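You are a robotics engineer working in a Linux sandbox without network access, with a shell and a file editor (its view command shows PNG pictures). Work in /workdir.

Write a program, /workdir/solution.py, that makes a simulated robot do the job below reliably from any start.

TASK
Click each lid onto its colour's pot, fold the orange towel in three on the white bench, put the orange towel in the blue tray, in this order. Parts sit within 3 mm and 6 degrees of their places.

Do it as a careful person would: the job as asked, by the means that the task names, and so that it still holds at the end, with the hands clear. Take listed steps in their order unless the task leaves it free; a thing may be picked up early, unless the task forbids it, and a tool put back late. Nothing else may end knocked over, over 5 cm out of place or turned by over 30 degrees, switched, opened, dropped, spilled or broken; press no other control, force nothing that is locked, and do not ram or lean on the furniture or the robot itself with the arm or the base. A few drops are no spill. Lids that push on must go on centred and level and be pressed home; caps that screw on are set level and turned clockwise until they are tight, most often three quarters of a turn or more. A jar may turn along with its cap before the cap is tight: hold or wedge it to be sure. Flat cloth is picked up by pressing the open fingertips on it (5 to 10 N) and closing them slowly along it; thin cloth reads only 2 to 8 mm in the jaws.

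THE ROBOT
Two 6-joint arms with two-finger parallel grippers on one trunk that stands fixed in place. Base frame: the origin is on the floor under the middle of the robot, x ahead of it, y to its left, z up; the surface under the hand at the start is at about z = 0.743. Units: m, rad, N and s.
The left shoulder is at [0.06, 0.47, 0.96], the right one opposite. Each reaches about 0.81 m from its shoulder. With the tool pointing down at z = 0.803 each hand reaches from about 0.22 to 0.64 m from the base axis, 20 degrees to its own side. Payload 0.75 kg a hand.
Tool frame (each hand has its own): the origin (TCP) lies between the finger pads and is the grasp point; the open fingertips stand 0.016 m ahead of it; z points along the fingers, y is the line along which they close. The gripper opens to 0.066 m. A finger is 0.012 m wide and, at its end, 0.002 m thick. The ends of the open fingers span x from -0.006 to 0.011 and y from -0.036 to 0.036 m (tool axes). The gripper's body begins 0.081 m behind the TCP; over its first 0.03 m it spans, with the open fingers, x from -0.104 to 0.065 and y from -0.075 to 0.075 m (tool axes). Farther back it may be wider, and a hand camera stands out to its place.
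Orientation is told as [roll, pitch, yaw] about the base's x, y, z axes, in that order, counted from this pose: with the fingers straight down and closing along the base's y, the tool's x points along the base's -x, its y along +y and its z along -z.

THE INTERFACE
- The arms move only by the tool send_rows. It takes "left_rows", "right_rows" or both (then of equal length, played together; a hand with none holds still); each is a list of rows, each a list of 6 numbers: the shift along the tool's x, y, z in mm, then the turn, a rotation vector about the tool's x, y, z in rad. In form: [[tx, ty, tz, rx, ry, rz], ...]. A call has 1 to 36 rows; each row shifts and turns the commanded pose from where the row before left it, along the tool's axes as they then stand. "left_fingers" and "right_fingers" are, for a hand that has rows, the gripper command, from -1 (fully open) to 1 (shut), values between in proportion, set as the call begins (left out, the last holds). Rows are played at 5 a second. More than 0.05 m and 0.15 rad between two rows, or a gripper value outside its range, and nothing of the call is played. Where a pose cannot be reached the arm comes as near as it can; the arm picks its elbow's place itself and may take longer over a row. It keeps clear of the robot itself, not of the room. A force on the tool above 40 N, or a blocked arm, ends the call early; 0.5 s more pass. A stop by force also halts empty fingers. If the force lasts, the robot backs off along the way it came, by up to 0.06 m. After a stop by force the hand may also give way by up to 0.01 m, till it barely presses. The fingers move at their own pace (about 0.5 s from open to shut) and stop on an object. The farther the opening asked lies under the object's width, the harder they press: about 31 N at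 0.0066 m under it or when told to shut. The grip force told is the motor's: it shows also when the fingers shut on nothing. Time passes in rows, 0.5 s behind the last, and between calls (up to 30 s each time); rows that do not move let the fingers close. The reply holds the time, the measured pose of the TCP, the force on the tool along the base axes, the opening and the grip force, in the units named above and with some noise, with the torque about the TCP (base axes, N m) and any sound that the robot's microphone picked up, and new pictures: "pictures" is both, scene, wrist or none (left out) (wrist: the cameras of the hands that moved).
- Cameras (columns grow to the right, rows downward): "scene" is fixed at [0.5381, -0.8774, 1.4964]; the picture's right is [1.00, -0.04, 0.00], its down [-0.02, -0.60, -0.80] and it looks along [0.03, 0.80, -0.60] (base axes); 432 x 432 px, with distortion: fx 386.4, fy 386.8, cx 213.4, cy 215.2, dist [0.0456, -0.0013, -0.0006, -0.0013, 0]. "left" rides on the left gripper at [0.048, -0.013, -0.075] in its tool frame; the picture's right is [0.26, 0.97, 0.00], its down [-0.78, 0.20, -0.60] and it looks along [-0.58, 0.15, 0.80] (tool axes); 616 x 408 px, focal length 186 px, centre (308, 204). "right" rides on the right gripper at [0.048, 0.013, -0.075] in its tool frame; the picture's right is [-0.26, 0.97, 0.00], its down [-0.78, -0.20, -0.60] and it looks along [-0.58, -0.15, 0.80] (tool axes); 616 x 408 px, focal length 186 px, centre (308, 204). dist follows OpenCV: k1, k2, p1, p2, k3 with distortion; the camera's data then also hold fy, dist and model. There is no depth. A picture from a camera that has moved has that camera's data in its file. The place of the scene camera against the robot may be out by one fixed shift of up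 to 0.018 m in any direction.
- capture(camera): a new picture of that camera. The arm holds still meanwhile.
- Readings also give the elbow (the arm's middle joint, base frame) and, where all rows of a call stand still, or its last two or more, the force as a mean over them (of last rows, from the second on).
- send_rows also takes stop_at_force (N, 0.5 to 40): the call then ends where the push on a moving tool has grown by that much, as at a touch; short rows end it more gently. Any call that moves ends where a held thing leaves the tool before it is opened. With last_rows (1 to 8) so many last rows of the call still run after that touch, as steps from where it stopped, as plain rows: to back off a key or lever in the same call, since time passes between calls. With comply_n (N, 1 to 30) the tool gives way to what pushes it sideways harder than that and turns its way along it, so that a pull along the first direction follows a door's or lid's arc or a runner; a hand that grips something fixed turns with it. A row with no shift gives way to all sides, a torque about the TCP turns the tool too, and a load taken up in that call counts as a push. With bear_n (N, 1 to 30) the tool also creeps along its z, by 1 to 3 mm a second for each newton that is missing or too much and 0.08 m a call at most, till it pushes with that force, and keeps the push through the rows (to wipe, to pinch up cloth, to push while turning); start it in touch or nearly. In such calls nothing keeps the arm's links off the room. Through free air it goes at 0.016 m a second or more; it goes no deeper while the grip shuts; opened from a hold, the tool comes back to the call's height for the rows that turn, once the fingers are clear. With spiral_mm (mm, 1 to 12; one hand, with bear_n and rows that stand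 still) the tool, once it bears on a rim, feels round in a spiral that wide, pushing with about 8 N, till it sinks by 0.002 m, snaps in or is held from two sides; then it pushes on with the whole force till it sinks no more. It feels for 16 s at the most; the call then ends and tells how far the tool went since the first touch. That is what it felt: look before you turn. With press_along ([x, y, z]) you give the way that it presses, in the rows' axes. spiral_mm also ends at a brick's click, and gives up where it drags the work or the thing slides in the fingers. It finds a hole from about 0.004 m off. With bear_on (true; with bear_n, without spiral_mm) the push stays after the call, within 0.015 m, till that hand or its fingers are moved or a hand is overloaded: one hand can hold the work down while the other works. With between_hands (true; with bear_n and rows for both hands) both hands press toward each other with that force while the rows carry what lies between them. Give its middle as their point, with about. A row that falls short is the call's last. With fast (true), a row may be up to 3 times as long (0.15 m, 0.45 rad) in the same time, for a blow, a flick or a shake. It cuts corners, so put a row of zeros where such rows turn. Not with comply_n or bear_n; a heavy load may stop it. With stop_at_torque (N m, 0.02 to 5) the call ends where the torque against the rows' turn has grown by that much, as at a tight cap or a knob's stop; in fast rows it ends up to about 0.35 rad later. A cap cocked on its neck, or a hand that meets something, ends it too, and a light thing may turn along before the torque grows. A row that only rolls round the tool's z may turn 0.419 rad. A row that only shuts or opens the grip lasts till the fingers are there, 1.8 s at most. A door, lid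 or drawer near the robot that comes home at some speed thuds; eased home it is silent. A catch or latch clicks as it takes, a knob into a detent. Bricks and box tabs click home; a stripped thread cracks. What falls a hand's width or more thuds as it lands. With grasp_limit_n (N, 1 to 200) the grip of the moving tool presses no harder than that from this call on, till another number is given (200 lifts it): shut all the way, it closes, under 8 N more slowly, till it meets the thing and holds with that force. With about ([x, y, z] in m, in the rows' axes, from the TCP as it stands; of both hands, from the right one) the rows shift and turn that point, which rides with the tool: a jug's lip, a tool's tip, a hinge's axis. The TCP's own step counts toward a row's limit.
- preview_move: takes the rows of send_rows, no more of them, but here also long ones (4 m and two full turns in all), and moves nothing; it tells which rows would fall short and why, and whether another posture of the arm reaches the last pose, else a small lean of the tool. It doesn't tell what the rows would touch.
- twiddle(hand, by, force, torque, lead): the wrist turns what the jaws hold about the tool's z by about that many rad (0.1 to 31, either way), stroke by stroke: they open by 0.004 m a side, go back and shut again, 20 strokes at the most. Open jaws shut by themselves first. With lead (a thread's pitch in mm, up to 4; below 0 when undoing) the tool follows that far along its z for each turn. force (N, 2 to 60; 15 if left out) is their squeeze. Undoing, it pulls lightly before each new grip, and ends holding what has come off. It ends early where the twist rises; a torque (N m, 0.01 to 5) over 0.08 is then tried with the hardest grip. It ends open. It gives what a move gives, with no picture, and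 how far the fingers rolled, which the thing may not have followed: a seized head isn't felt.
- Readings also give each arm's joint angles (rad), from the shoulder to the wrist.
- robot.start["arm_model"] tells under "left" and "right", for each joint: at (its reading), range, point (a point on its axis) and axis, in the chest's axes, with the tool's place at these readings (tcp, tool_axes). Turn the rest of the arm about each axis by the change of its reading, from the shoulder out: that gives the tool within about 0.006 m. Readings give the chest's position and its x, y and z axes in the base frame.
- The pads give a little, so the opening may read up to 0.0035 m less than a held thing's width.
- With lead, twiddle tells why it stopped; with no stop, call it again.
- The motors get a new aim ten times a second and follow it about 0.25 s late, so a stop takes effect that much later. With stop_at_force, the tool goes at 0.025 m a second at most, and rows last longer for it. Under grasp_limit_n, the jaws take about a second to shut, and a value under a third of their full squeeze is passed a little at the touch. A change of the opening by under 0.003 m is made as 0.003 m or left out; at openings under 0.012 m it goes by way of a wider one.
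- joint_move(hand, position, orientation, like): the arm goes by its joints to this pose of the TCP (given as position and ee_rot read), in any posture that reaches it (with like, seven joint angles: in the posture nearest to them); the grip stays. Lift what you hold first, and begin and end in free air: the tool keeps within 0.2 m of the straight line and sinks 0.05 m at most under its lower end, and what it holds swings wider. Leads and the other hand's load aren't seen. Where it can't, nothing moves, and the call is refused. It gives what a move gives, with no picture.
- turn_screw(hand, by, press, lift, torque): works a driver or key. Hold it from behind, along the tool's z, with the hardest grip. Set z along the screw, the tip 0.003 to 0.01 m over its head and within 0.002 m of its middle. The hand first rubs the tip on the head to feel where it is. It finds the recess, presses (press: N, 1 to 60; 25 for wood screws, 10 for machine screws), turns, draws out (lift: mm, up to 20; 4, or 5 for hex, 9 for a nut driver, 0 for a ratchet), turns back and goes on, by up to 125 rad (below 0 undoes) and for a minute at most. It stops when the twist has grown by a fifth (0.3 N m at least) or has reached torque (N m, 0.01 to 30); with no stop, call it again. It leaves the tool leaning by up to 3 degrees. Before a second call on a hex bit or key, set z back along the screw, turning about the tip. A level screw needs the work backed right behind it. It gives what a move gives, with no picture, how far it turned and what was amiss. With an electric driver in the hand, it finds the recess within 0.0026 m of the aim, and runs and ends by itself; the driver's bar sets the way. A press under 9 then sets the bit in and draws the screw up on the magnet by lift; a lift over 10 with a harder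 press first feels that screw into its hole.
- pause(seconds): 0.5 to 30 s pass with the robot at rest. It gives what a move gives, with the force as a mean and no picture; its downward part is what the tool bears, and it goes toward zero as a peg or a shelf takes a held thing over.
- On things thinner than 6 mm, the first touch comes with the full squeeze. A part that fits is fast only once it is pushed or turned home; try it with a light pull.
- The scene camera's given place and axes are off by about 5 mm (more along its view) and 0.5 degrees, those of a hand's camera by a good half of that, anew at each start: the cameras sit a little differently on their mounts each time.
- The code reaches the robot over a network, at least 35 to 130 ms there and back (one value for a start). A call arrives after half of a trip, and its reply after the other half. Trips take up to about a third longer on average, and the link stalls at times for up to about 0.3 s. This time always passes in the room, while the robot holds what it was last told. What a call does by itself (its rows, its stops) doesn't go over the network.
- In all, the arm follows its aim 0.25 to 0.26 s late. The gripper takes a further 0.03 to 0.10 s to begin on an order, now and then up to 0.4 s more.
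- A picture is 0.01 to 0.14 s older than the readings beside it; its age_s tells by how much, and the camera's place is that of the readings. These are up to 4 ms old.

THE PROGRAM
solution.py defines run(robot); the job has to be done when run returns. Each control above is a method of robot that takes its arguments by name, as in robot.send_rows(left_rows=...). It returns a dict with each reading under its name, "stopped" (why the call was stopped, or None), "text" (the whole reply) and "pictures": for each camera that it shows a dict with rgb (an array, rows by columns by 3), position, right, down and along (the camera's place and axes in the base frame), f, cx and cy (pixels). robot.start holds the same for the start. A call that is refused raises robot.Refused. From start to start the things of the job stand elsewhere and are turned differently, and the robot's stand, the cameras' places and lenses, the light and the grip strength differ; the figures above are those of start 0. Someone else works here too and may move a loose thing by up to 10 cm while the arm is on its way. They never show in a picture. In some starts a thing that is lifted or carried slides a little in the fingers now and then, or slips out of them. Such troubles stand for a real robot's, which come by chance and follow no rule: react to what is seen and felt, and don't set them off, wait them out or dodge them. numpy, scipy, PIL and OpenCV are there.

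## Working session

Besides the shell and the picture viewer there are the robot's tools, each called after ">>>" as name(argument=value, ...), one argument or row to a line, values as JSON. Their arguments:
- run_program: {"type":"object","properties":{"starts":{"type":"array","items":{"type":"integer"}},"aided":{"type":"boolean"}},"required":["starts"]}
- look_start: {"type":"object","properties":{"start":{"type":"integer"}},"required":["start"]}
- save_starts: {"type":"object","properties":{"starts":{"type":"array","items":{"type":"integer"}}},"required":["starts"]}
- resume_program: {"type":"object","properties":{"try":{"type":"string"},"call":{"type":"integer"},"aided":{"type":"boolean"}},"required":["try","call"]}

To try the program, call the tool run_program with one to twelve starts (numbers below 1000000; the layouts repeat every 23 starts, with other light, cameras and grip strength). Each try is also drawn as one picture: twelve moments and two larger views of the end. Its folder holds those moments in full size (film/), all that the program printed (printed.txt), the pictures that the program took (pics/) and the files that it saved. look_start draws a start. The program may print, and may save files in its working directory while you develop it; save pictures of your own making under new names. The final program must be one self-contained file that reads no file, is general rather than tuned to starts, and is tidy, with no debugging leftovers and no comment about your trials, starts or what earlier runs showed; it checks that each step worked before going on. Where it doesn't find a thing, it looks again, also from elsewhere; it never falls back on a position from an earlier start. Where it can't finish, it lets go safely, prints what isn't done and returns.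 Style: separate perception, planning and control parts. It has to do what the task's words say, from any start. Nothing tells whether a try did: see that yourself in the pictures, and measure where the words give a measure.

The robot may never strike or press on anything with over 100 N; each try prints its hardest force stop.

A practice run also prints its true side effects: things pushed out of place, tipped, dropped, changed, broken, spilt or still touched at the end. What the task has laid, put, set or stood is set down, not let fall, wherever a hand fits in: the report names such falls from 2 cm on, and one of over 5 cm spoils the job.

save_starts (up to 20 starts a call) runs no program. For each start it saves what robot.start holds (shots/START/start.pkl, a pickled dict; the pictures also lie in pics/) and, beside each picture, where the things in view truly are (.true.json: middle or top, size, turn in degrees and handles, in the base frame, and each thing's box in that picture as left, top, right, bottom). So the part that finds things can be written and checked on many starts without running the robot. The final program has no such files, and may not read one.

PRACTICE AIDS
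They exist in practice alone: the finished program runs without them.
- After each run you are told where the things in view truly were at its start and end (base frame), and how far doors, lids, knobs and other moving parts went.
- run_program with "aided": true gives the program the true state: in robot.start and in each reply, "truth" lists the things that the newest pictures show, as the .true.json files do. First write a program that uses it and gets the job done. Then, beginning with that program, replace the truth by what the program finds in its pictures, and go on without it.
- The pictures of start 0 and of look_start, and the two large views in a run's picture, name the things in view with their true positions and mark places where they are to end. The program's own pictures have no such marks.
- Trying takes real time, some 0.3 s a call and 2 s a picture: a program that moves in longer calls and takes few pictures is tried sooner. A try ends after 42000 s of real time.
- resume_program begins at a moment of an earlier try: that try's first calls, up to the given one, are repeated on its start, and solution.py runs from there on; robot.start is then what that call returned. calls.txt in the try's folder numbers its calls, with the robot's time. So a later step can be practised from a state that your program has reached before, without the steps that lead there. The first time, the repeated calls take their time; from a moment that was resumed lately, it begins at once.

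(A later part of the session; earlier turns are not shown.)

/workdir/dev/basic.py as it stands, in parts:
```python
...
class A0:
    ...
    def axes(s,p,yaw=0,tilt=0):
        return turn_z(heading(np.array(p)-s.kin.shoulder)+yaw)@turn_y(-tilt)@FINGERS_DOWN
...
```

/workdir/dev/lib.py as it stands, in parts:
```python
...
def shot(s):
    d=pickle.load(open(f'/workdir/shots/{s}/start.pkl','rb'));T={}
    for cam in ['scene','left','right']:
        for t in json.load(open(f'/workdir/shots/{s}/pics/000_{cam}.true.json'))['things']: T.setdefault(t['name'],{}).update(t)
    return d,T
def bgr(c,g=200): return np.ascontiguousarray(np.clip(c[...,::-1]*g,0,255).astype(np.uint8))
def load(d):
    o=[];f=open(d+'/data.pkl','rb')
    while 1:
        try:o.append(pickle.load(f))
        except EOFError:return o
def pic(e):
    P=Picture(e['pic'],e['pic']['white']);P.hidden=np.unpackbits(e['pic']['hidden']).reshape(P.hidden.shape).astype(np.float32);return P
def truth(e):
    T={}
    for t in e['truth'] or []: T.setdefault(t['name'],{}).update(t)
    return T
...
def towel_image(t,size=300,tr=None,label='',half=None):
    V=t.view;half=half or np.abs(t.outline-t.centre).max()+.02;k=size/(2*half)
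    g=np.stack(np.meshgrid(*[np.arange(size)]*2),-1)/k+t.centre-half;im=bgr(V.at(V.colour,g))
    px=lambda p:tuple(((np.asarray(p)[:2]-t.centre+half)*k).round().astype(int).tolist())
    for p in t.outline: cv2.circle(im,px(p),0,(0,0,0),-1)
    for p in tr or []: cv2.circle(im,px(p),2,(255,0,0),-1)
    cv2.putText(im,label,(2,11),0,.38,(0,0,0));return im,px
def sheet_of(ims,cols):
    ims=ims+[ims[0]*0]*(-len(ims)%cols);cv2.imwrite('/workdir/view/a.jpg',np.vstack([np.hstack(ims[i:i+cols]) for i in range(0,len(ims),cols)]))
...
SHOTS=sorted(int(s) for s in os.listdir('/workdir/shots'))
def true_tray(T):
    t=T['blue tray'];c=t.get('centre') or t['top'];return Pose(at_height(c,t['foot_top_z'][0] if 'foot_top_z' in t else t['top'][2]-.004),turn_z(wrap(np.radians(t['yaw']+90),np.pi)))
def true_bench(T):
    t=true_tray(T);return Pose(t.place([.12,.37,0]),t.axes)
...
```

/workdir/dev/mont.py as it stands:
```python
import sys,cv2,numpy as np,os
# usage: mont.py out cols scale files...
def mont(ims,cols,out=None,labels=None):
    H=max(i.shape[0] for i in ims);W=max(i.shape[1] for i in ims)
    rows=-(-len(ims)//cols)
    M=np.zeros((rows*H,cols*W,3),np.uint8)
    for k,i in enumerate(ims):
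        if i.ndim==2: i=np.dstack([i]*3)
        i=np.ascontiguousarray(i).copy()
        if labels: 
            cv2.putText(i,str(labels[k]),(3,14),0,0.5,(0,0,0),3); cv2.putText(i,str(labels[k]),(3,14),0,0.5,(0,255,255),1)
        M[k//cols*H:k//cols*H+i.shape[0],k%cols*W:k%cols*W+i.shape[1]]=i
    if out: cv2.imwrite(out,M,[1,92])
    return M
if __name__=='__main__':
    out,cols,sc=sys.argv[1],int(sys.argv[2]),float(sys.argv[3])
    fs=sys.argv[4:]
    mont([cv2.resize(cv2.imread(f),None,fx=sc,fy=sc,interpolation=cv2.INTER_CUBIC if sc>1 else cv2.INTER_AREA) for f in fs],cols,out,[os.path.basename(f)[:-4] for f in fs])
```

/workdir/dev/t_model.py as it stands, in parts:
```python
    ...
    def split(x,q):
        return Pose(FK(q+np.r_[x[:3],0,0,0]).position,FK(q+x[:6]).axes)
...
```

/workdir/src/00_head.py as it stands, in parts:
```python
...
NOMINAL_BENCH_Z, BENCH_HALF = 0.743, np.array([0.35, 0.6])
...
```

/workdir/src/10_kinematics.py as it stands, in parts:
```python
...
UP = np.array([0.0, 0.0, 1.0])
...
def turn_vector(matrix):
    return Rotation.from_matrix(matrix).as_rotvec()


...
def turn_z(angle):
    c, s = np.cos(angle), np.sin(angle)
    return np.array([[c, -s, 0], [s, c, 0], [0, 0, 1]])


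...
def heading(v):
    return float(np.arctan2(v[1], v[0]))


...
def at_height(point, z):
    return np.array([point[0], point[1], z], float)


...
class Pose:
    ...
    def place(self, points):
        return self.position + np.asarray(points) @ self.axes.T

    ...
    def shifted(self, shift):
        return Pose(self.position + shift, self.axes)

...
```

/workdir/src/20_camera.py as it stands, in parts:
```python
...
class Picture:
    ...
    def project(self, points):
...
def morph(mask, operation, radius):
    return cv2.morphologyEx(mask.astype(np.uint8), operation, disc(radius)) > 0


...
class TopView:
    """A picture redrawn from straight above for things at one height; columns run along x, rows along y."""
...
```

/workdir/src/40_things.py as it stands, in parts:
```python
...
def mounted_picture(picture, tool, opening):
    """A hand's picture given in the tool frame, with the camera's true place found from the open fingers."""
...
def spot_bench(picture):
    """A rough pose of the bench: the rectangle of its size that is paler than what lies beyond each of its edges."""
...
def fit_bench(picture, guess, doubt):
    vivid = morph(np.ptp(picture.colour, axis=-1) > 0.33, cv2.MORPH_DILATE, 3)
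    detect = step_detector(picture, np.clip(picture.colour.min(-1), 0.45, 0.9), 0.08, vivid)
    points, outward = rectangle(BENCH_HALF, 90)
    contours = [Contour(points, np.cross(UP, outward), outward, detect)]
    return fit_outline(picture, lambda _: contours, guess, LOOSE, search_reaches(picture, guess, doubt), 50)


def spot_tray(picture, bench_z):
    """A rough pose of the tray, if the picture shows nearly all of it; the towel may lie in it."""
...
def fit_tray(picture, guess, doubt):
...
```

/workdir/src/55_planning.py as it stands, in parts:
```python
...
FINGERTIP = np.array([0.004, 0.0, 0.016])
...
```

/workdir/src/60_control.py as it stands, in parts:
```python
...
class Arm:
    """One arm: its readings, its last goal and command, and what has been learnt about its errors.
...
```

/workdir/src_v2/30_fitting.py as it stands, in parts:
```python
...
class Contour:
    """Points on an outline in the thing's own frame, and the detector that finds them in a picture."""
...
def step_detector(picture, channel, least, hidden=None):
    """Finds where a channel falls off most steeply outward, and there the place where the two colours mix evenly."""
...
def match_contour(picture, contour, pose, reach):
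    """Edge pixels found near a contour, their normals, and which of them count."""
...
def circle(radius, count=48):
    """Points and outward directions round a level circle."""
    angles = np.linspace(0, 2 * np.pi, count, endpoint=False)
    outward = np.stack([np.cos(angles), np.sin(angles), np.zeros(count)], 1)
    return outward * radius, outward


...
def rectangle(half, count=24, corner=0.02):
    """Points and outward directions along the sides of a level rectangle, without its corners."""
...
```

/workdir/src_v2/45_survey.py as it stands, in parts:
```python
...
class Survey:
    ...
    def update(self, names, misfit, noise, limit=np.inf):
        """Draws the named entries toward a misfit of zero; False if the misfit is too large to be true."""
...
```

```bash
cd /workdir/dev; cat > t_342b.py <<'EOF'
from lib import *
import sys
D=load(sys.argv[1]);ims=[]
for i,e in enumerate(D):
    if e['kind']=='down':
        p=D[i-1];P=pic(p);im=bgr(P.colour)[60:330,150:510].copy()
        cv2.putText(im,'%d %s'%(p['n'],p['cam']),(4,16),0,.55,(0,0,255),2);ims.append(im)
    if e['kind']=='hem': print(e['n'],e['point'],e['off'])
sheet_of(ims,4)
EOF
python t_342b.py ../runs/055_start342; grep -n "send_rows" ../runs/055_start342/calls.txt | sed -n '1,3p' | cut -c1-300; sed -n '186,203p' ../runs/055_start342/calls.txt | cut -c1-200
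```

```text
2:2 4.2 s send_rows
6:6 7.3 s send_rows
9:9 11.3 s send_rows
186 237.4 s send_rows
187 242.0 s send_rows
188 242.9 s send_rows
189 244.1 s send_rows
190 245.7 s send_rows
191 247.2 s send_rows
192 248.5 s send_rows
193 250.0 s send_rows
194 254.2 s send_rows
195 254.3 s capture
196 258.3 s send_rows
197 258.4 s capture
198 263.2 s send_rows
199 267.8 s send_rows
200 268.9 s send_rows
201 270.1 s send_rows
202 270.9 s send_rows
203 272.4 s send_rowsTraceback (most recent call last):
  File "/workdir/dev/t_342b.py", line 9, in <module>
    sheet_of(ims,4)
    ~~~~~~~~^^^^^^^
  File "/workdir/dev/lib.py", line 40, in sheet_of
    ims=ims+[ims[0]*0]*(-len(ims)%cols);cv2.imwrite('/workdir/view/a.jpg',np.vstack([np.hstack(ims[i:i+cols]) for i in range(0,len(ims),cols)]))
             ~~~^^^
IndexError: list index out of range
```

```bash
cd /workdir/dev; cat > t_gripdur.py <<'EOF'
import glob,re,sys,numpy as np
for r in sys.argv[1:]:
  for d in sorted(glob.glob('/workdir/runs/%s_start*'%r)):
    t={int(l.split()[0]):float(l.split()[1]) for l in open(d+'/calls.txt') if l[0].isdigit()}
    o=[]
    for l in open(d+'/log.txt'):
        m=re.match(r'#(\d+) \S+ PINCH (\w+)',l)
        if m:
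            n=int(m[1]);ok=m[2]=='True';g=n-1 if ok else n-3
            o.append('%.0f%s'%(t[g]-t[g-1],'' if ok else 'x'))
    print(d.split('/')[-1],' '.join(o))
EOF
python t_gripdur.py 047 035 032 055
```

```text
047_start311 3 2 6 2 2 1 6 6 2 2 1 6 6 1 6 6 1 6 6 1 6 1 2 6 2 2 2
047_start314 6 6x 2 6 6 6 6 6 2 2x 2
047_start315 2 6x 6 2 2 1 6 3 6 6 6 2 2 2 2 2 2 6
047_start316 2 6 2 1 2x 6 2 6 1 2 2 2 2 6 6 1 2 6 2 1x 2x 2
047_start317 2 1 6 1 6 6 2 2 2
047_start318 6 2 2 1 1 2 6 1 6 6 2x 2
047_start319 2 2x 6 2 2 2 6 1 6 6x 1 2 2 6 2 1 6 6
047_start320 6 6 6 2 2 1 1 1 2 6 6 6 6 6 6 2 2
047_start321 6 2 6 6 6 2 2 6 6 6 2 2 2 6 1 2 2 2 2 6 2 6 1 6 6 2 1 6 6 6 2 6x 1 6x 1 1 2 2 6 1x 6 6 1 6 6 6x 1x 1 2 6 1 1x 2x 1x 1 6 2 1 1x 2x 6 6 1 2 2 6x 1 6 1 1 2 3 2 1 6 2 6 6 2 6 2 6 2 6 6 6 2 2 6 6 6 1 6 1 6 2 6 2 2 2 2 2 1 2 6
047_start322 2 2x 1 6 2 6 3 1 6 6 6 6 6x 6 2 6 1 6 2 6 1 6 1 1 1 2 6 6 1 2 2 6
047_start323 2 6x 6 6 2
047_start324 6 2 6 2 2 2 2 2 6 6 2 1 6 2 2
035_start302 2 2 2 2 3 2 2 6 2 6 6 3 2 6 6 2 2 2
035_start303 6x 6 1 2 2 6 2 2 2 1 1 6 6 2 2
035_start304 6 1 2 6 1
035_start305 6 2x 6 6x 6 2 2 2
035_start306 6 6 6x 6 2 6 6 6 6 2 2
035_start307 2 1x 6 1 2 1 6 6 6 1 6 1 2 2 1 6 6 6 2 2 6 1
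035_start308 2x 6 2 1 2 6 2 6 6 2 6 6 6 6 1 2 2 6x 6 6 6 3 6 2 2 2
035_start309 6 2 2 2 2 6 6 1 2 6 1 2 2 6 2 6 6 6 6 2 6 2 1 6 2 1 6
035_start310 6 1x 6 2 6
035_start311 3 6 1 2 6 2 1 6x 2 6x 2 2 6 6 2 3 2 2 2 6 6 6 2 6 6 1 1 1x 2 6 2 2 2 6 6 6 2 1 2 2 6 6 6 6 2 2 2 6 2 2 2 6 2 1 1 1x 1 1 1x 6 2 1 3 6 6 2 6 2 6 2 1 1x 6 2 2 2 6x 2 2 1 2 2 2 2 2 6 6 2 2 6 2 2 2 2 2
035_start312 6 6 6 6 2x 6 6 1 2 2 6 1 2 6 6 2 6
035_start313 6 2 6 1 6 6 2 6 6 2 2
032_start102 2 2 2 2 2 2 1 2 2 6x 6 2 2 2 2 2 6 1 6 2 2 1 1 3 2 6 6 6 6 1 6 2 2 6 2 2 1 2 6 1 6 2
032_start112 2 6x 6 1 1 2 6 6 2 6 2 6 2 2 2 1 1 2 6 2 6 6 2 6 2 6 6 1 6 2 2 3 6 6 6 6 6 6 6 2 2 1
032_start113 2 2x 6x 2 6 0x 6 1 1 2 6 2x 1 2 2 2 6 6 6 2 2 1 2 1 6 2 2 6 2x 2x 2 2 2 2 2 2 1 2 2 6 2 2
032_start115 6x 2 2 6 1 2 6 6x 2 6 6 2 2 1 1 2 3 6 6 2 2 6 6 2 1 1 6 6 6 2 2 2 6 6 2 2 2 2 1 1 1 2
032_start116 2 1 2 2 2 1 6 2 2 1 6 6 1 2 2 6 6 2 1 6 3 2 1 2 6 2 1 6 2 6 0x 2 2 2 2 1 6 0x 0x 6 2x 2
032_start117 2 1x 1 2 2 2 6 2 6 6 6 6 6 2 6 6 2 2 2 1 2 6 1 0x 6 2 2 6 1 6 6 2 6 6 6 6 6 6 6 0x 2 2
032_start118 6 2x 2x 2 2 6 3 3 1 2 6 6 2 2 6 2 1 1 2 2 6 6 1 1 2 3 1 3 2 2 2 6 2 6 2 2 2 2 2 1 2 3
032_start119 1 6 2 6 6 1 6 0x 2 2 3 2x 2 1 6 2 2 1 2 2 6 1x 1 2 2 6 1 0x 2 3 2 6 6 6 6 6 6 6 2 1 0x 1
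032_start120 6 2 6 2 6 6 6 2 6 2 1 2 6 2 6 6 2 2 6 1 1 2x 1 1 6 6 2 2 6 1 6 1 6 2 2 1 1 6 2 6 6 2
032_start122 6 1 2x 1x 6 2x 6x 2 2x 2x 2 2 6 2 1 2 1 1 3 6 2 0x 2 2x 1 2 2 6 1 0x 0x 0x 1 6 2 6 2 6 6 2 2
032_start137 6 6 1x 2 6 2 2x 2 2 2 6 6 6 6 3 3 1 2 6 1 6 6 2 6 1 2 6 2 1 6 2 6 6 6 2 2 3 6 2 6 6 6
032_start46 2 6 6 6 3 1 6 2 6 2 6 2 6 2 6 1 2 2 1 2 6 2 6 6 6 6 1 6 1 2 2 6 6 2 0x 2 2 2 2 6 6 2
055_start342 2x 1x 2x 2 6 6x 2x 2x 2
```

```bash
cd /workdir/dev; cat > t_342c.py <<'EOF'
from lib import *
import sys
D=load(sys.argv[1]);ims=[];last=None;T={}
for i,e in enumerate(D):
    if e['kind']=='pic':
        for k,v in truth(e).items(): T.setdefault(k,{}).update(v)
        if e['cam']=='scene': continue
        last=e
        if e['n']<12 or e['n']>176:
            P=pic(e);K=T['paint pot block'];tr=true_tray(T);K=Pose(at_height(K['centre'],tr.position[2]),turn_z(np.radians(K['yaw'])))
            o=[]
            g=spot_tray(P,tr.position[2]);f=g and fit_tray(P,g,.03)
            if f: o.append(('tray',((f.position-tr.position)*1000).round(),np.degrees(turn_vector(f.axes@tr.axes.T)).round(1)))
            f=fit_bench(P,true_bench(T).shifted([.02,0,0]),.025)
            if f: o.append(('bench',((f.position-true_bench(T).position)*1000).round(),np.degrees(turn_vector(f.axes@tr.axes.T)).round(1),f.support,(np.sqrt(np.diag(f.covariance))[:3]*1000).round()))
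            print(e['n'],e['cam'],*[' '.join(map(str,x)) for x in o])
    if e['kind']=='towel':
        t=type('t',(),{})();V=TopView.__new__(TopView);V.low,V.cell,V.colour=e['low'],e['cell'],e['colour'].astype(np.float32)/200
        t.view,t.outline,t.centre=V,e['outline'],e['centre']
        im,px=towel_image(t,330,list(e['C']),'%d %s'%(e['n'],last['cam']),.24);ims.append(im)
    if e['kind']=='pinch':
        for p,a in e['tools']:
            tool=Pose(p,a)
            cv2.line(im,px(tool.place(FINGERTIP+[0,e['width']/2,0])),px(tool.place(FINGERTIP-[0,e['width']/2,0])),(0,160,0),2)
sheet_of(ims,3)
EOF
python t_342c.py ../runs/055_start342
```

```text
3 left bench [-35.   9. -35.] [ 3.6  2.  -3. ] [75] [5. 3. 4.]
4 right tray [-3.  8.  8.] [ 2.3  1.  -1.1] bench [25.  4.  5.] [ 2.9 -0.7 -1. ] [114] [35.  6. 23.]
5 right bench [22. -3.  3.] [ 0.5 -0.5 -0.7] [114] [36.  6. 22.]
7 right tray [16.  1. -3.] [ 0.6 -1.7 -0.9] bench [22. -1.  4.] [ 0.5 -1.5 -0.9] [132] [5. 2. 3.]
8 left bench [ 23. -11.  -0.] [ 0.5 -0.2 -1.3] [70] [36. 17. 19.]
11 left
179 left
181 left
185 right bench [ 32. -18.  -9.] [ 0.7 -0.8 -0.8] [97] [24. 16.  3.]
197 right bench [20. -5.  0.] [ 0.2 -0.4 -1.4] [134] [1. 2. 2.]
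209 right tray [18. -4. -4.] [ 0.2 -0.1 -1.4] bench [22. -8. -0.] [ 0.4 -0.5 -1. ] [107] [23. 15.  2.]
221 right tray [19. -5. -4.] [-0.   0.  -1.5] bench [24. -9. -1.] [ 0.4 -0.4 -1.1] [108] [22. 15.  2.]
236 left bench [ 10. -10. -19.] [ 0.2  0.2 -1. ] [78] [31. 33. 15.]
238 left bench [ 18.  -9. -23.] [ 0.3  0.5 -0.9] [89] [ 8. 29.  4.]
256 left bench [  8. -13. -20.] [ 0.2  0.4 -1.3] [94] [30. 31. 17.]
258 left bench [  8. -16. -21.] [ 0.2  0.4 -1.4] [103] [30. 30. 17.]
271 left bench [  8. -14. -20.] [ 0.3  0.4 -1.5] [99] [30. 31. 17.]
273 left bench [  9. -15. -20.] [ 0.2  0.5 -1.5] [101] [31. 30. 16.]
279 left bench [  9. -15. -20.] [ 0.3  0.3 -1.5] [98] [30. 30. 17.]
281 left bench [  9. -15. -20.] [ 0.2  0.4 -1.5] [103] [31. 30. 17.]
287 left bench [  8. -14. -20.] [ 0.3  0.4 -1.5] [99] [30. 30. 17.]
289 left bench [  9. -15. -20.] [ 0.2  0.5 -1.5] [101] [31. 30. 17.]
```

View /workdir/view/a.jpg

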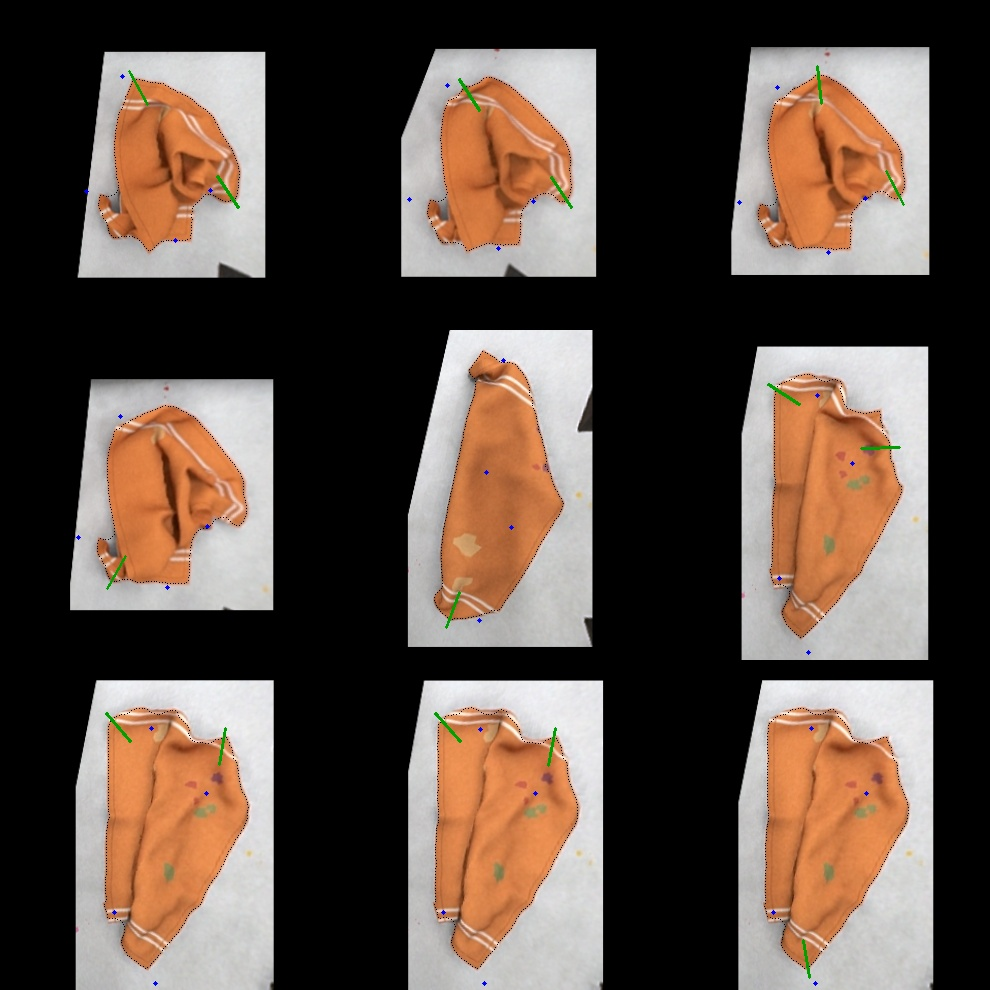

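>>> save_starts(
  starts=[342,345,335,309,344,321,311],
)

```text
shots/342: start.pkl, pics/000_scene.true.json, pics/000_right.true.json, pics/000_left.true.json
shots/345: start.pkl, pics/000_scene.true.json, pics/000_right.true.json, pics/000_left.true.json
shots/335: start.pkl, pics/000_scene.true.json, pics/000_right.true.json, pics/000_left.true.json
shots/309: start.pkl, pics/000_scene.true.json, pics/000_right.true.json, pics/000_left.true.json
shots/344: start.pkl, pics/000_scene.true.json, pics/000_right.true.json, pics/000_left.true.json
shots/321: start.pkl, pics/000_scene.true.json, pics/000_right.true.json, pics/000_left.true.json
shots/311: start.pkl, pics/000_scene.true.json, pics/000_right.true.json, pics/000_left.true.json
```

```bash
cd /workdir/dev; cat > t_lens.py <<'EOF'
from lib import *
import sys
_f=fit_outline;L=[]
def fit_outline2(*a):
    r=_f(*a);L.append(r);return r
mounted_picture.__globals__['fit_outline']=fit_outline2
R=[]
for s in SHOTS:
    d,T=shot(s)
    for n in('left','right'):
        a=Arm(n,d);f=L[-1]
        R.append([s,n=='left']+([*f.position*1000,*np.degrees(turn_vector(f.axes)),f.support.sum()] if f else [0]*7))
        if s>300 or not f or f.support.sum()<70: print(s,n,np.array(R[-1][2:]),f and f.support)
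R=np.array(R);print(R[:,2:].mean(0),R[:,2:].std(0))
EOF
python t_lens.py
```

```text
150 right [-1.682  0.972  2.532 -0.002 -0.036  0.057 67.   ] [12  0 14 14 13 14]
309 left [ 1.459 -0.058 -4.048 -0.203  0.023  0.071 84.   ] [14 14 14 14 14 14]
309 right [ 2.265  2.06  -1.889  0.281  0.097 -0.204 83.   ] [14 13 14 14 14 14]
311 left [ 5.853  1.305 -3.15  -0.354  0.061  0.204 82.   ] [14 14 14 14 12 14]
311 right [-4.544  1.604  5.513  0.119  0.035 -0.016 84.   ] [14 14 14 14 14 14]
321 left [ 5.075 -0.294 -3.846 -0.264  0.084  0.214 84.   ] [14 14 14 14 14 14]
321 right [-1.019  2.406 -5.706  0.306 -0.028 -0.183 84.   ] [14 14 14 14 14 14]
335 left [-0.101 -3.653  1.861 -0.042  0.086  0.025 84.   ] [14 14 14 14 14 14]
335 right [-0.39   1.922  0.227 -0.107 -0.019  0.205 70.   ] [14  0 14 14 14 14]
342 left [-1.793  0.294 -1.164 -0.31   0.039  0.241 84.   ] [14 14 14 14 14 14]
342 right [ 0.085  2.616  1.219  0.317  0.072 -0.213 84.   ] [14 14 14 14 14 14]
344 left [-1.305 -2.885  0.164 -0.169  0.024  0.133 82.   ] [13 14 14 14 13 14]
344 right [-2.499 -1.051  1.165  0.396  0.021 -0.299 84.   ] [14 14 14 14 14 14]
345 left [ 1.034 -0.805 -4.698 -0.297  0.015  0.166 84.   ] [14 14 14 14 14 14]
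345 right [ 1.636  0.277 -2.373  0.1    0.002 -0.041 83.   ] [14 14 14 14 13 14]
[-0.546  0.724 -0.489  0.003  0.038 -0.008 82.94 ] [2.478 1.859 2.817 0.232 0.044 0.146 2.244]
```

```bash
cd /workdir/dev; cat > t_342d.py <<'EOF'
from lib import *
import sys
D=load(sys.argv[1]);E=[e for e in D if e['kind']=='pic']
P=pic(E[0]);g=fit_bench(P,spot_bench(P),.05);g=Pose(at_height(g.position,.74),turn_z(heading(g.axes[:,0])))
ims=[]
for e in E[1:2]:
    P=pic(e);f=fit_bench(P,g,.07);print(f.position,np.degrees(turn_vector(f.axes)),f.support,np.sqrt(np.diag(f.covariance)))
    vivid = morph(np.ptp(P.colour, axis=-1) > 0.33, cv2.MORPH_DILATE, 3)
    ch=np.clip(P.colour.min(-1), 0.45, 0.9)
    detect = step_detector(P, ch, 0.08, vivid)
    pts,out=rectangle(BENCH_HALF,90);c=Contour(pts,np.cross(UP,out),out,detect)
    ed,no,fo=match_contour(P,c,f,3)
    for base in (bgr(P.colour,260),bgr(np.dstack([ch]*3),260)):
        im=cv2.resize(base,None,fx=2,fy=2)
        for p,q,k in zip(P.project(f.place(pts)),ed,fo):
            if abs(p).max()<2000: cv2.circle(im,tuple((p*2+.5).round().astype(int).tolist()),2,(0,255,0) if k else (0,0,255),-1)
        ims.append(im[:680])
sheet_of(ims,1)
EOF
python t_342d.py ../runs/055_start342
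```

```text
[0.594 0.071 0.689] [ 4.448  4.367 -2.299] [69] [0.013 0.016 0.011 0.021 0.048 0.036]
```

View /workdir/view/a.jpg

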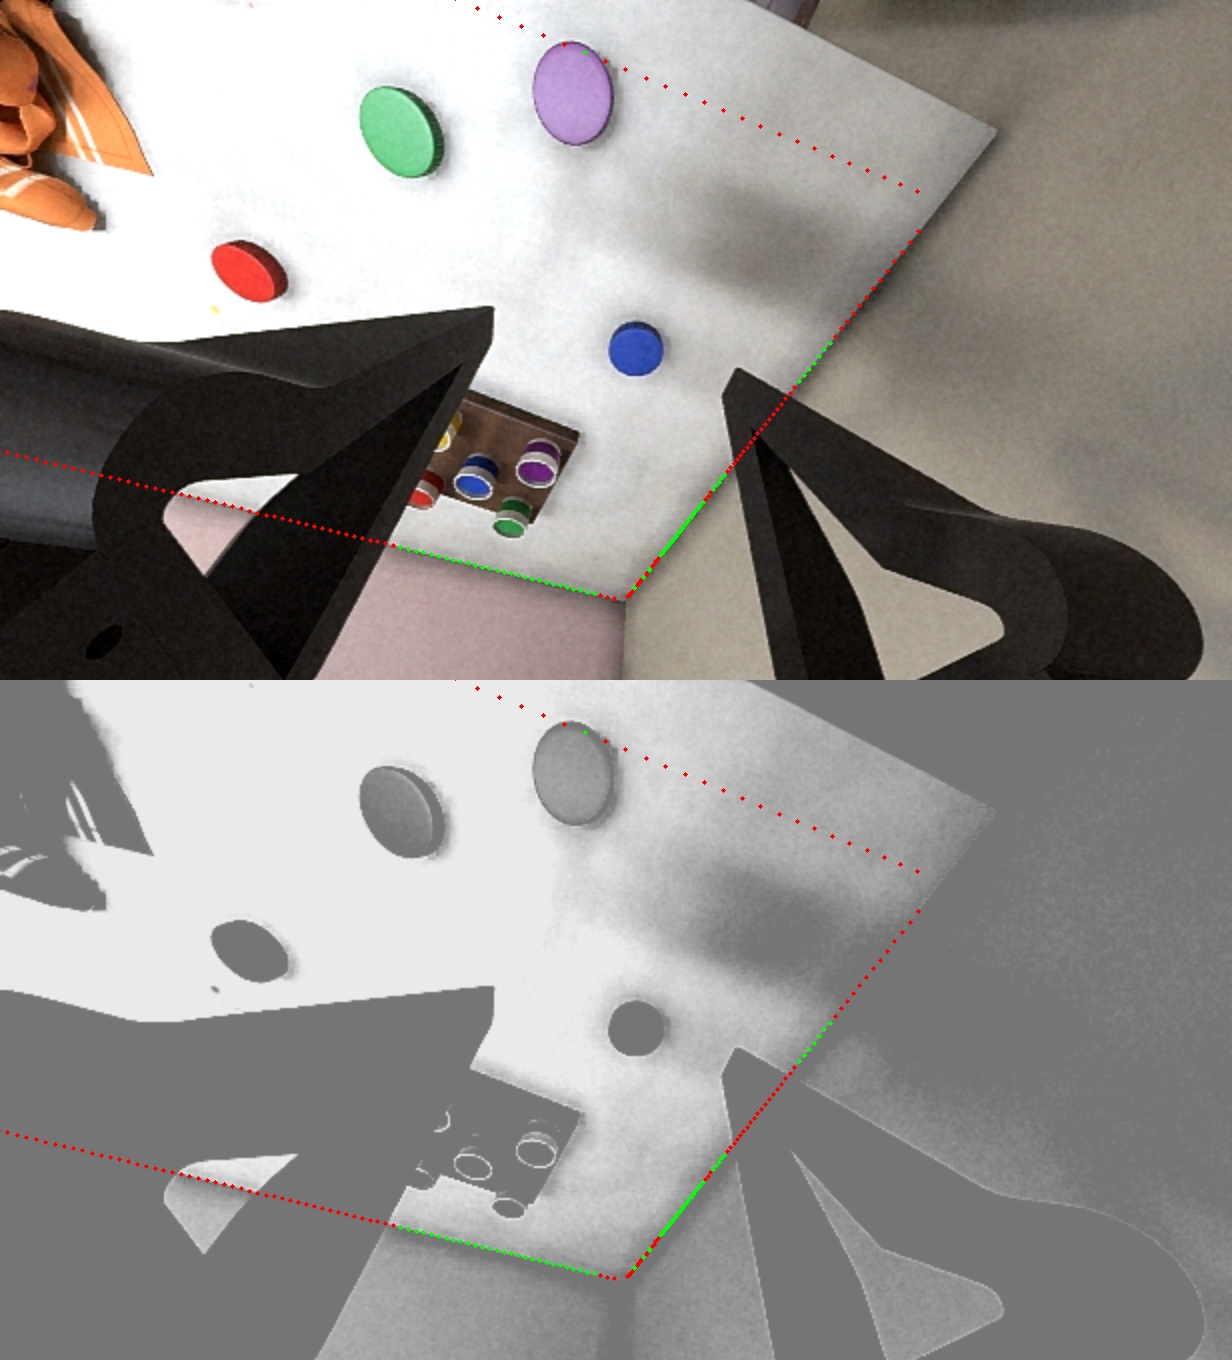

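```bash
cd /workdir; cat runs/054_start342/pics/003_left.json; echo; nproc; for r in 032 034 035 047 049 052 053 054; do echo $r $(ls -d runs/${r}_start* | sed 's/.*start//' | tr '\n' ' '); done; ls shots | tr '\n' ' '; cat src/70*.py
```

```text
{"position": [0.2945, 0.457, 1.0512], "right": [-0.2571, 0.9664, 0.0006], "down": [0.775, 0.2059, 0.5976], "along": [0.5774, 0.154, -0.8018], "f": 185.6, "cx": 308.0, "cy": 204.0, "age_s": 0.081}
2
032 102 112 113 115 116 117 118 119 120 122 137 46
034 300 301
035 302 303 304 305 306 307 308 309 310 311 312 313
047 311 314 315 316 317 318 319 320 321 322 323 324
049 325 326 327 328 329 330 331 332 333 334 335 336
052 108 111 119 122 123 145 306 326
053 122 134 142 145 168 306
054 337 338 339 340 341 342 343 344 345 346 347 348
0 1 10 100 101 102 103 104 105 106 107 108 109 11 110 111 112 113 114 115 116 117 118 119 12 120 121 122 123 124 125 126 127 128 129 13 130 131 132 133 134 135 136 137 138 139 14 140 141 142 143 144 145 146 147 148 149 15 150 151 152 153 154 155 156 157 158 159 16 160 161 162 163 164 165 166 167 168 169 17 170 171 172 173 174 175 176 177 178 179 18 180 181 182 183 184 185 186 187 188 189 19 190 191 192 193 194 195 196 197 198 199 2 20 200 201 202 203 204 205 206 207 208 209 21 210 211 212 213 214 215 216 217 22 3 309 311 321 335 342 344 345 35 4 46 5 6 7 8 9 # ======================================================================================
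# Control: the lids
# ======================================================================================

class LidJob:
    """Clicks each lid onto the pot of its colour.

    A lid fits more closely than the arm can aim. So it is hooked on: tipped with its near side low, slid
    forward till that side meets the pot, which centres it, and then levelled and pushed down.

    A block that stands too far away is slid near by its middle pot, and back again. Fingers on a closed pot
    would lever its lid off, so that pot comes last.
    """

    GRIP_HEIGHT, SQUEEZE, TIPPED = 0.0045, 0.036, 0.2
    EASY_REACH, LONG_REACH, FULL_REACH = 0.675, 0.685, 0.73
    HOOK = ((-0.007, 0.011, TIPPED), (-0.007, -0.0015, TIPPED), (0.0015, -0.003, 0.15), (0.0015, -0.005, 0.0),
            (0.0, -0.009, 0.0))

    def __init__(self, lookout):
        self.lookout, self.rig, self.survey, self.arm = lookout, lookout.rig, lookout.survey, lookout.rig.left
        self.pots, self.places = {}, {}
        self.on, self.clicked = set(), set()
        self.tilt, self.drawn = 0.0, np.zeros(3)

    def run(self):
        names = set(LID_COLOURS)
        self.find_block()
        self.cap_all(names - {self.middle}, self.EASY_REACH)
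        self.slide_block_back()
        self.cap_all(names, self.LONG_REACH + 0.02)
        if self.waiting(names):
            raise Unfinished("these lids are not clicked on: " + ", ".join(self.waiting(names)))

    @property
    def middle(self):
        """The colour of the middle pot."""
        return min(self.pots, key=self.pots.get)

    def way_to(self, name):
        return at_height(self.rim(name) - self.arm.kinematics.shoulder, 0)

    def reach_to(self, name):
        return float(np.linalg.norm(self.way_to(name)))

    def waiting(self, names):
        """Those of the colours that are still to be done, the nearest pot first."""
        return sorted(names - self.clicked, key=self.reach_to)

    def cap_all(self, names, reach):
        """Does the pots of these colours; the block is drawn near for any that is beyond the given reach."""
        for _ in range(4):
            for name in self.waiting(names):
                if self.reach_to(name) > reach and name not in self.on:
                    farthest = self.way_to(self.waiting(names)[-1])
                    self.slide_block(unit(farthest) * (self.EASY_REACH - 0.02) - farthest)
                self.cap(name)
                self.mend()
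            self.find_block()
            if not self.waiting(names):
                return

    def slide_block_back(self):
        """Slides the block to where it stood, but keeps the middle pot within reach."""
        for _ in range(2):
            home = self.way_to(self.middle) - self.drawn
            shift = home * min(1.0, self.LONG_REACH / np.linalg.norm(home)) - self.way_to(self.middle)
            if self.drawn.any() and np.linalg.norm(shift) > 0.02:
                self.slide_block(shift)

    def slide_block(self, shift):
        """Slides the block by its middle pot or, where that is closed or out of reach, by the nearest open one."""
        arm, name = self.arm, self.middle
        if name in self.on or self.reach_to(name) > self.FULL_REACH:
            name = min(set(LID_COLOURS) - self.on, key=self.reach_to)
        self.hover(name, plan_tilt(self.survey, arm.kinematics, [self.rim(name)], self.TIPPED), opening=FULL_OPENING)
        block = self.track_block(self.lookout.look(arm))
        if not block:
            return self.find_block()
        rim = self.rim(name, block)
        tool = plan_slide(self.survey, arm.kinematics, [rim, rim + shift])[0]
        tool = tool.shifted(rim - tool.place([0.006, 0, 0.001]))
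        self.rig.settle(arm, tool.raised(0.02), 0.002)
        self.rig.go(arm, tool, free=False)
        self.rig.grip([arm], 0.0)
        self.rig.go(arm, tool.shifted(shift), speed=0.06, free=False)
        self.release()
        self.find_block()
        self.drawn = self.drawn + at_height(self.survey.pose("block").position - block.position, 0)

    def mend(self):
        """If a lid was heard to pop loose, presses the lids in turn, the nearest to the hand first, till one clicks."""
        for name in sorted(self.clicked, key=lambda name: distance(self.rim(name), self.arm.tip)):
            if self.rig.pops > 0 and self.reach_to(name) < self.FULL_REACH:
                self.rig.clicks = 0
                self.press(name)
                self.rig.pops -= self.rig.clicks
        self.rig.pops = 0

    def release(self):
        self.rig.go(self.arm, self.arm.pose, free=False)
        self.rig.grip([self.arm], FULL_OPENING)
        self.rig.go(self.arm, self.arm.goal.raised(0.04))

    def cap(self, name):
        self.rig.clicks = 0
        try:
            if self.lift_off(name) or self.pick(name):
                self.put_on(name)
        finally:
            if self.arm.holds_lid:
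                self.put_back(name)
        for _ in range(2):
            if name in self.on and not self.rig.clicks:
                self.press(name)
        if name in self.on and self.rig.clicks:
            self.clicked.add(name)

    def rim(self, name, block=None):
        return (block or self.survey.pose("block")).place(at_height(POT_SPOTS[self.pots[name]], POT_HEIGHT))

    def spot(self, picture, name, block):
        return spot_lid(picture, name, self.survey.pose("bench"), self.survey.pose("tray"), block)

    def note_lids(self, picture):
        """Remembers where the picture shows loose lids."""
        block = self.survey.pose("block") if "block" in self.survey else spot_block(picture, self.survey.bench_z)
        places = {name: self.spot(picture, name, block) for name in set(LID_COLOURS) - self.on}
        self.places.update({name: place for name, place in places.items() if place is not None})

    def find_block(self):
        for picture in self.lookout.pictures(self.arm):
            self.note_lids(picture)
            guess = spot_block(picture, self.survey.bench_z)
            if guess and self.identify_block(self.lookout.look_around(self.arm, guess.position, 0.11)):
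                return
        raise Unfinished("the pots were not found")

    def identify_block(self, picture):
        guess = spot_block(picture, self.survey.bench_z)
        pots = guess and assign_pots(picture, guess)
        fit = pots and fit_block(picture, guess, 0.012, {pots[name]: name for name in self.on})
        if fit:
            self.pots = pots
            self.rig.sight("block", picture, fit)
            self.on -= {name for name in self.on if shows_rim(picture, fit, pots[name])}
            self.clicked &= self.on
        return bool(fit)

    def track_block(self, picture):
        """The block in a close picture, if it still stands about where it stood."""
        lids = {self.pots[name]: name for name in self.on}
        fits = [fit_block(picture, self.survey.pose("block").shifted(shift), 0.006, lids, LEVEL)
                for shift in [np.zeros(3), *circle(0.006, 6)[0]]]
        return self.rig.sight("block", picture, cheapest((-fit.support.sum(), fit) for fit in fits if fit)[1])

    def find_lid(self, name):
        if name not in self.places:
            for picture in self.lookout.pictures(self.arm):
                self.note_lids(picture)
                if name in self.places:
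                    break
        return self.places.pop(name, None)

    def pick(self, name):
        arm = self.arm
        for attempt in (0, 0, 0, 1, 2, 3):
            place = self.find_lid(name)
            if place is None:
                return False
            self.tilt = plan_tilt(self.survey, arm.kinematics, [place, self.rim(name)], self.TIPPED)
            tool = easiest_yaw(self.survey, arm.kinematics, place, abs(self.tilt - 0.2 * attempt))[1]
            self.rig.travel({arm: tool.shifted(0.04 * UP - 0.025 * tool.axes[:, 2])}, opening=FULL_OPENING)
            picture = self.lookout.look(arm)
            seen = self.spot(picture, name, self.survey.pose("block"))
            lid = seen is not None and fit_lid(picture, name, Pose(seen, np.eye(3)), 0.01)
            if seen is not None:
                self.places[name] = seen
            if lid and distance(seen, place) < 0.035 and self.grasp(name, lid, picture, LEVEL):
                return True
        return False

    def lift_off(self, name):
        """Takes up again a lid that lies on its pot without having clicked."""
        if name not in self.on:
            return False
        self.tilt = plan_tilt(self.survey, self.arm.kinematics, [self.rim(name)], self.TIPPED)
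        self.hover(name, self.tilt, opening=FULL_OPENING)
        picture = self.lookout.look(self.arm)
        guess = Pose(self.rim(name, self.track_block(picture)) - UP * 0.006, np.eye(3))
        lid = fit_lid(picture, name, guess, 0.012, PERCHED)
        self.on.discard(name)
        return bool(lid) and distance(lid.position, guess.position) < 0.02 and self.grasp(name, lid, picture, PERCHED)

    def grasp(self, name, lid, picture, spread):
        """Takes a lid, unless a last look from just above it shows that it has moved."""
        arm = self.arm
        tool = easiest_yaw(self.survey, arm.kinematics, lid.position + UP * self.GRIP_HEIGHT, self.tilt,
                           hindrance=lambda option: 0.6 * clutter_under_fingers(picture, option))[1]
        self.rig.travel({arm: tool.raised(0.045)}, 0.05)
        self.rig.settle(arm, tool.raised(0.014), 0.002)
        again = fit_lid(self.rig.hand_picture(arm), name, lid, 0.008, spread)
        if again and distance(again.position, lid.position) < 0.007:
            arm.load = tool.relative(Pose(lid.position, level_axes(tool)))
            if self.rig.go(arm, tool, free=False) and self.rig.grip([arm], self.SQUEEZE) and arm.holds_lid:
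                return True
        self.rig.go(arm, tool.raised(0.003), opening=FULL_OPENING, rest=3, free=False)
        self.rig.go(arm, tool.raised(0.05), opening=FULL_OPENING)
        return False

    def hover(self, name, tilt, **options):
        """Goes to where the camera sees a pot's mouth clear of the fingers; gives the pose for working on it."""
        tool = easiest_yaw(self.survey, self.arm.kinematics, self.rim(name), tilt, self.TIPPED)[1]
        axes = tool.axes @ turn_y(-self.TIPPED)
        self.rig.travel({self.arm: Pose(tool.position + axes @ [-0.042, 0, -0.05], axes)}, 0.075, **options)
        return tool

    def put_back(self, name):
        tip = self.places[name] + UP * (self.GRIP_HEIGHT + 0.002)
        tool = easiest_yaw(self.survey, self.arm.kinematics, tip, self.tilt)[1]
        self.rig.travel({self.arm: tool}, 0.085, free=False)
        self.rig.grip([self.arm], FULL_OPENING)

    def put_on(self, name):
        arm = self.arm
        for _ in range(4):
            self.hover(name, self.tilt)
            if not arm.holds_lid:
                return False
            picture = self.rig.hand_picture(arm)
            lid = fit_lid(picture, name, arm.pose.carry(arm.load), 0.007, IN_HAND)
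            if not lid or lid.axes[2, 2] < np.cos(2.2 * self.TIPPED):
                return False
            grasp = lid.relative(arm.pose)
            block = self.track_block(picture.hiding(lid_mask(picture, lid, 0.002)))
            if not block:
                self.find_block()
            elif self.hook(name, Pose(self.rim(name, block), level_axes(arm.pose)), grasp):
                return True
        return False

    def hook(self, name, rim, grasp):
        """Sets the held lid over the rim and lets go of it; False, still holding it, if it doesn't go on."""
        arm = self.arm
        path = [rim.carry(Pose(np.array([ahead, 0, up]), turn_y(-tipped))).carry(grasp)
                for ahead, up, tipped in self.HOOK]
        self.rig.settle(arm, path[0])
        self.rig.go(arm, path[1].raised(-0.001), free=False)
        lag = 0.002 + np.clip(arm.pose.position[2] - path[1].position[2], 0, 0.004)
        self.rig.go(arm, *[pose.raised(-lag) for pose in path[1:]], speed=0.04, free=False)
        if not self.rig.clicks:
            self.rig.go(arm, arm.pose.raised(path[-1].position[2] - arm.pose.position[2] - 0.01), free=False)
        if not (self.rig.clicks or arm.holds_lid and arm.pose.position[2] < path[-1].position[2] + 0.0055):
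            return False
        self.on.add(name)
        self.release()
        return True

    def press(self, name):
        """Presses on the lid's middle with the shut fingertips, ever harder, till it clicks."""
        arm = self.arm
        tool = self.hover(name, plan_tilt(self.survey, arm.kinematics, [self.rim(name)]), opening=0.02)
        block = self.track_block(self.lookout.look(arm))
        if not block:
            return self.find_block()
        top = self.rim(name, block) + UP * (SEATED_LID_TOP - POT_HEIGHT)
        tool = tool.shifted(top - tool.place(FINGERTIP))
        self.rig.settle(arm, tool.raised(0.012), 0.002)
        self.rig.go(arm, tool, free=False)
        for force in (14, 22, 28, 33, 37, 40):
            if self.rig.clicks or np.linalg.norm(arm.force) > 35:
                break
            arm.push = -UP * force
            self.rig.go(arm, tool.raised(arm.pose.position[2] - tool.position[2] - 0.0005), free=False, rest=1)
        arm.push = np.zeros(3)
        self.rig.go(arm, tool.raised(0.04))
```

>>> save_starts(
  starts=[302,303,304,305,306,307,308,310,312,313,314,315,316,317,318,319,320,322,323,324],
)

```text
shots/302: start.pkl, pics/000_scene.true.json, pics/000_right.true.json, pics/000_left.true.json
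shots/303: start.pkl, pics/000_scene.true.json, pics/000_right.true.json, pics/000_left.true.json
shots/304: start.pkl, pics/000_scene.true.json, pics/000_right.true.json, pics/000_left.true.json
shots/305: start.pkl, pics/000_scene.true.json, pics/000_right.true.json, pics/000_left.true.json
shots/306: start.pkl, pics/000_scene.true.json, pics/000_right.true.json, pics/000_left.true.json
shots/307: start.pkl, pics/000_scene.true.json, pics/000_right.true.json, pics/000_left.true.json
shots/308: start.pkl, pics/000_scene.true.json, pics/000_right.true.json, pics/000_left.true.json
shots/310: start.pkl, pics/000_scene.true.json, pics/000_right.true.json, pics/000_left.true.json
shots/312: start.pkl, pics/000_scene.true.json, pics/000_right.true.json, pics/000_left.true.json
shots/313: start.pkl, pics/000_scene.true.json, pics/000_right.true.json, pics/000_left.true.json
shots/314: start.pkl, pics/000_scene.true.json, pics/000_right.true.json, pics/000_left.true.json
shots/315: start.pkl, pics/000_scene.true.json, pics/000_right.true.json, pics/000_left.true.json
shots/316: start.pkl, pics/000_scene.true.json, pics/000_right.true.json, pics/000_left.true.json
shots/317: start.pkl, pics/000_scene.true.json, pics/000_right.true.json, pics/000_left.true.json
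shots/318: start.pkl, pics/000_scene.true.json, pics/000_right.true.json, pics/000_left.true.json
shots/319: start.pkl, pics/000_scene.true.json, pics/000_right.true.json, pics/000_left.true.json
shots/320: start.pkl, pics/000_scene.true.json, pics/000_right.true.json, pics/000_left.true.json
shots/322: start.pkl, pics/000_scene.true.json, pics/000_right.true.json, pics/000_left.true.json
shots/323: start.pkl, pics/000_scene.true.json, pics/000_right.true.json, pics/000_left.true.json
shots/324: start.pkl, pics/000_scene.true.json, pics/000_right.true.json, pics/000_left.true.json
```

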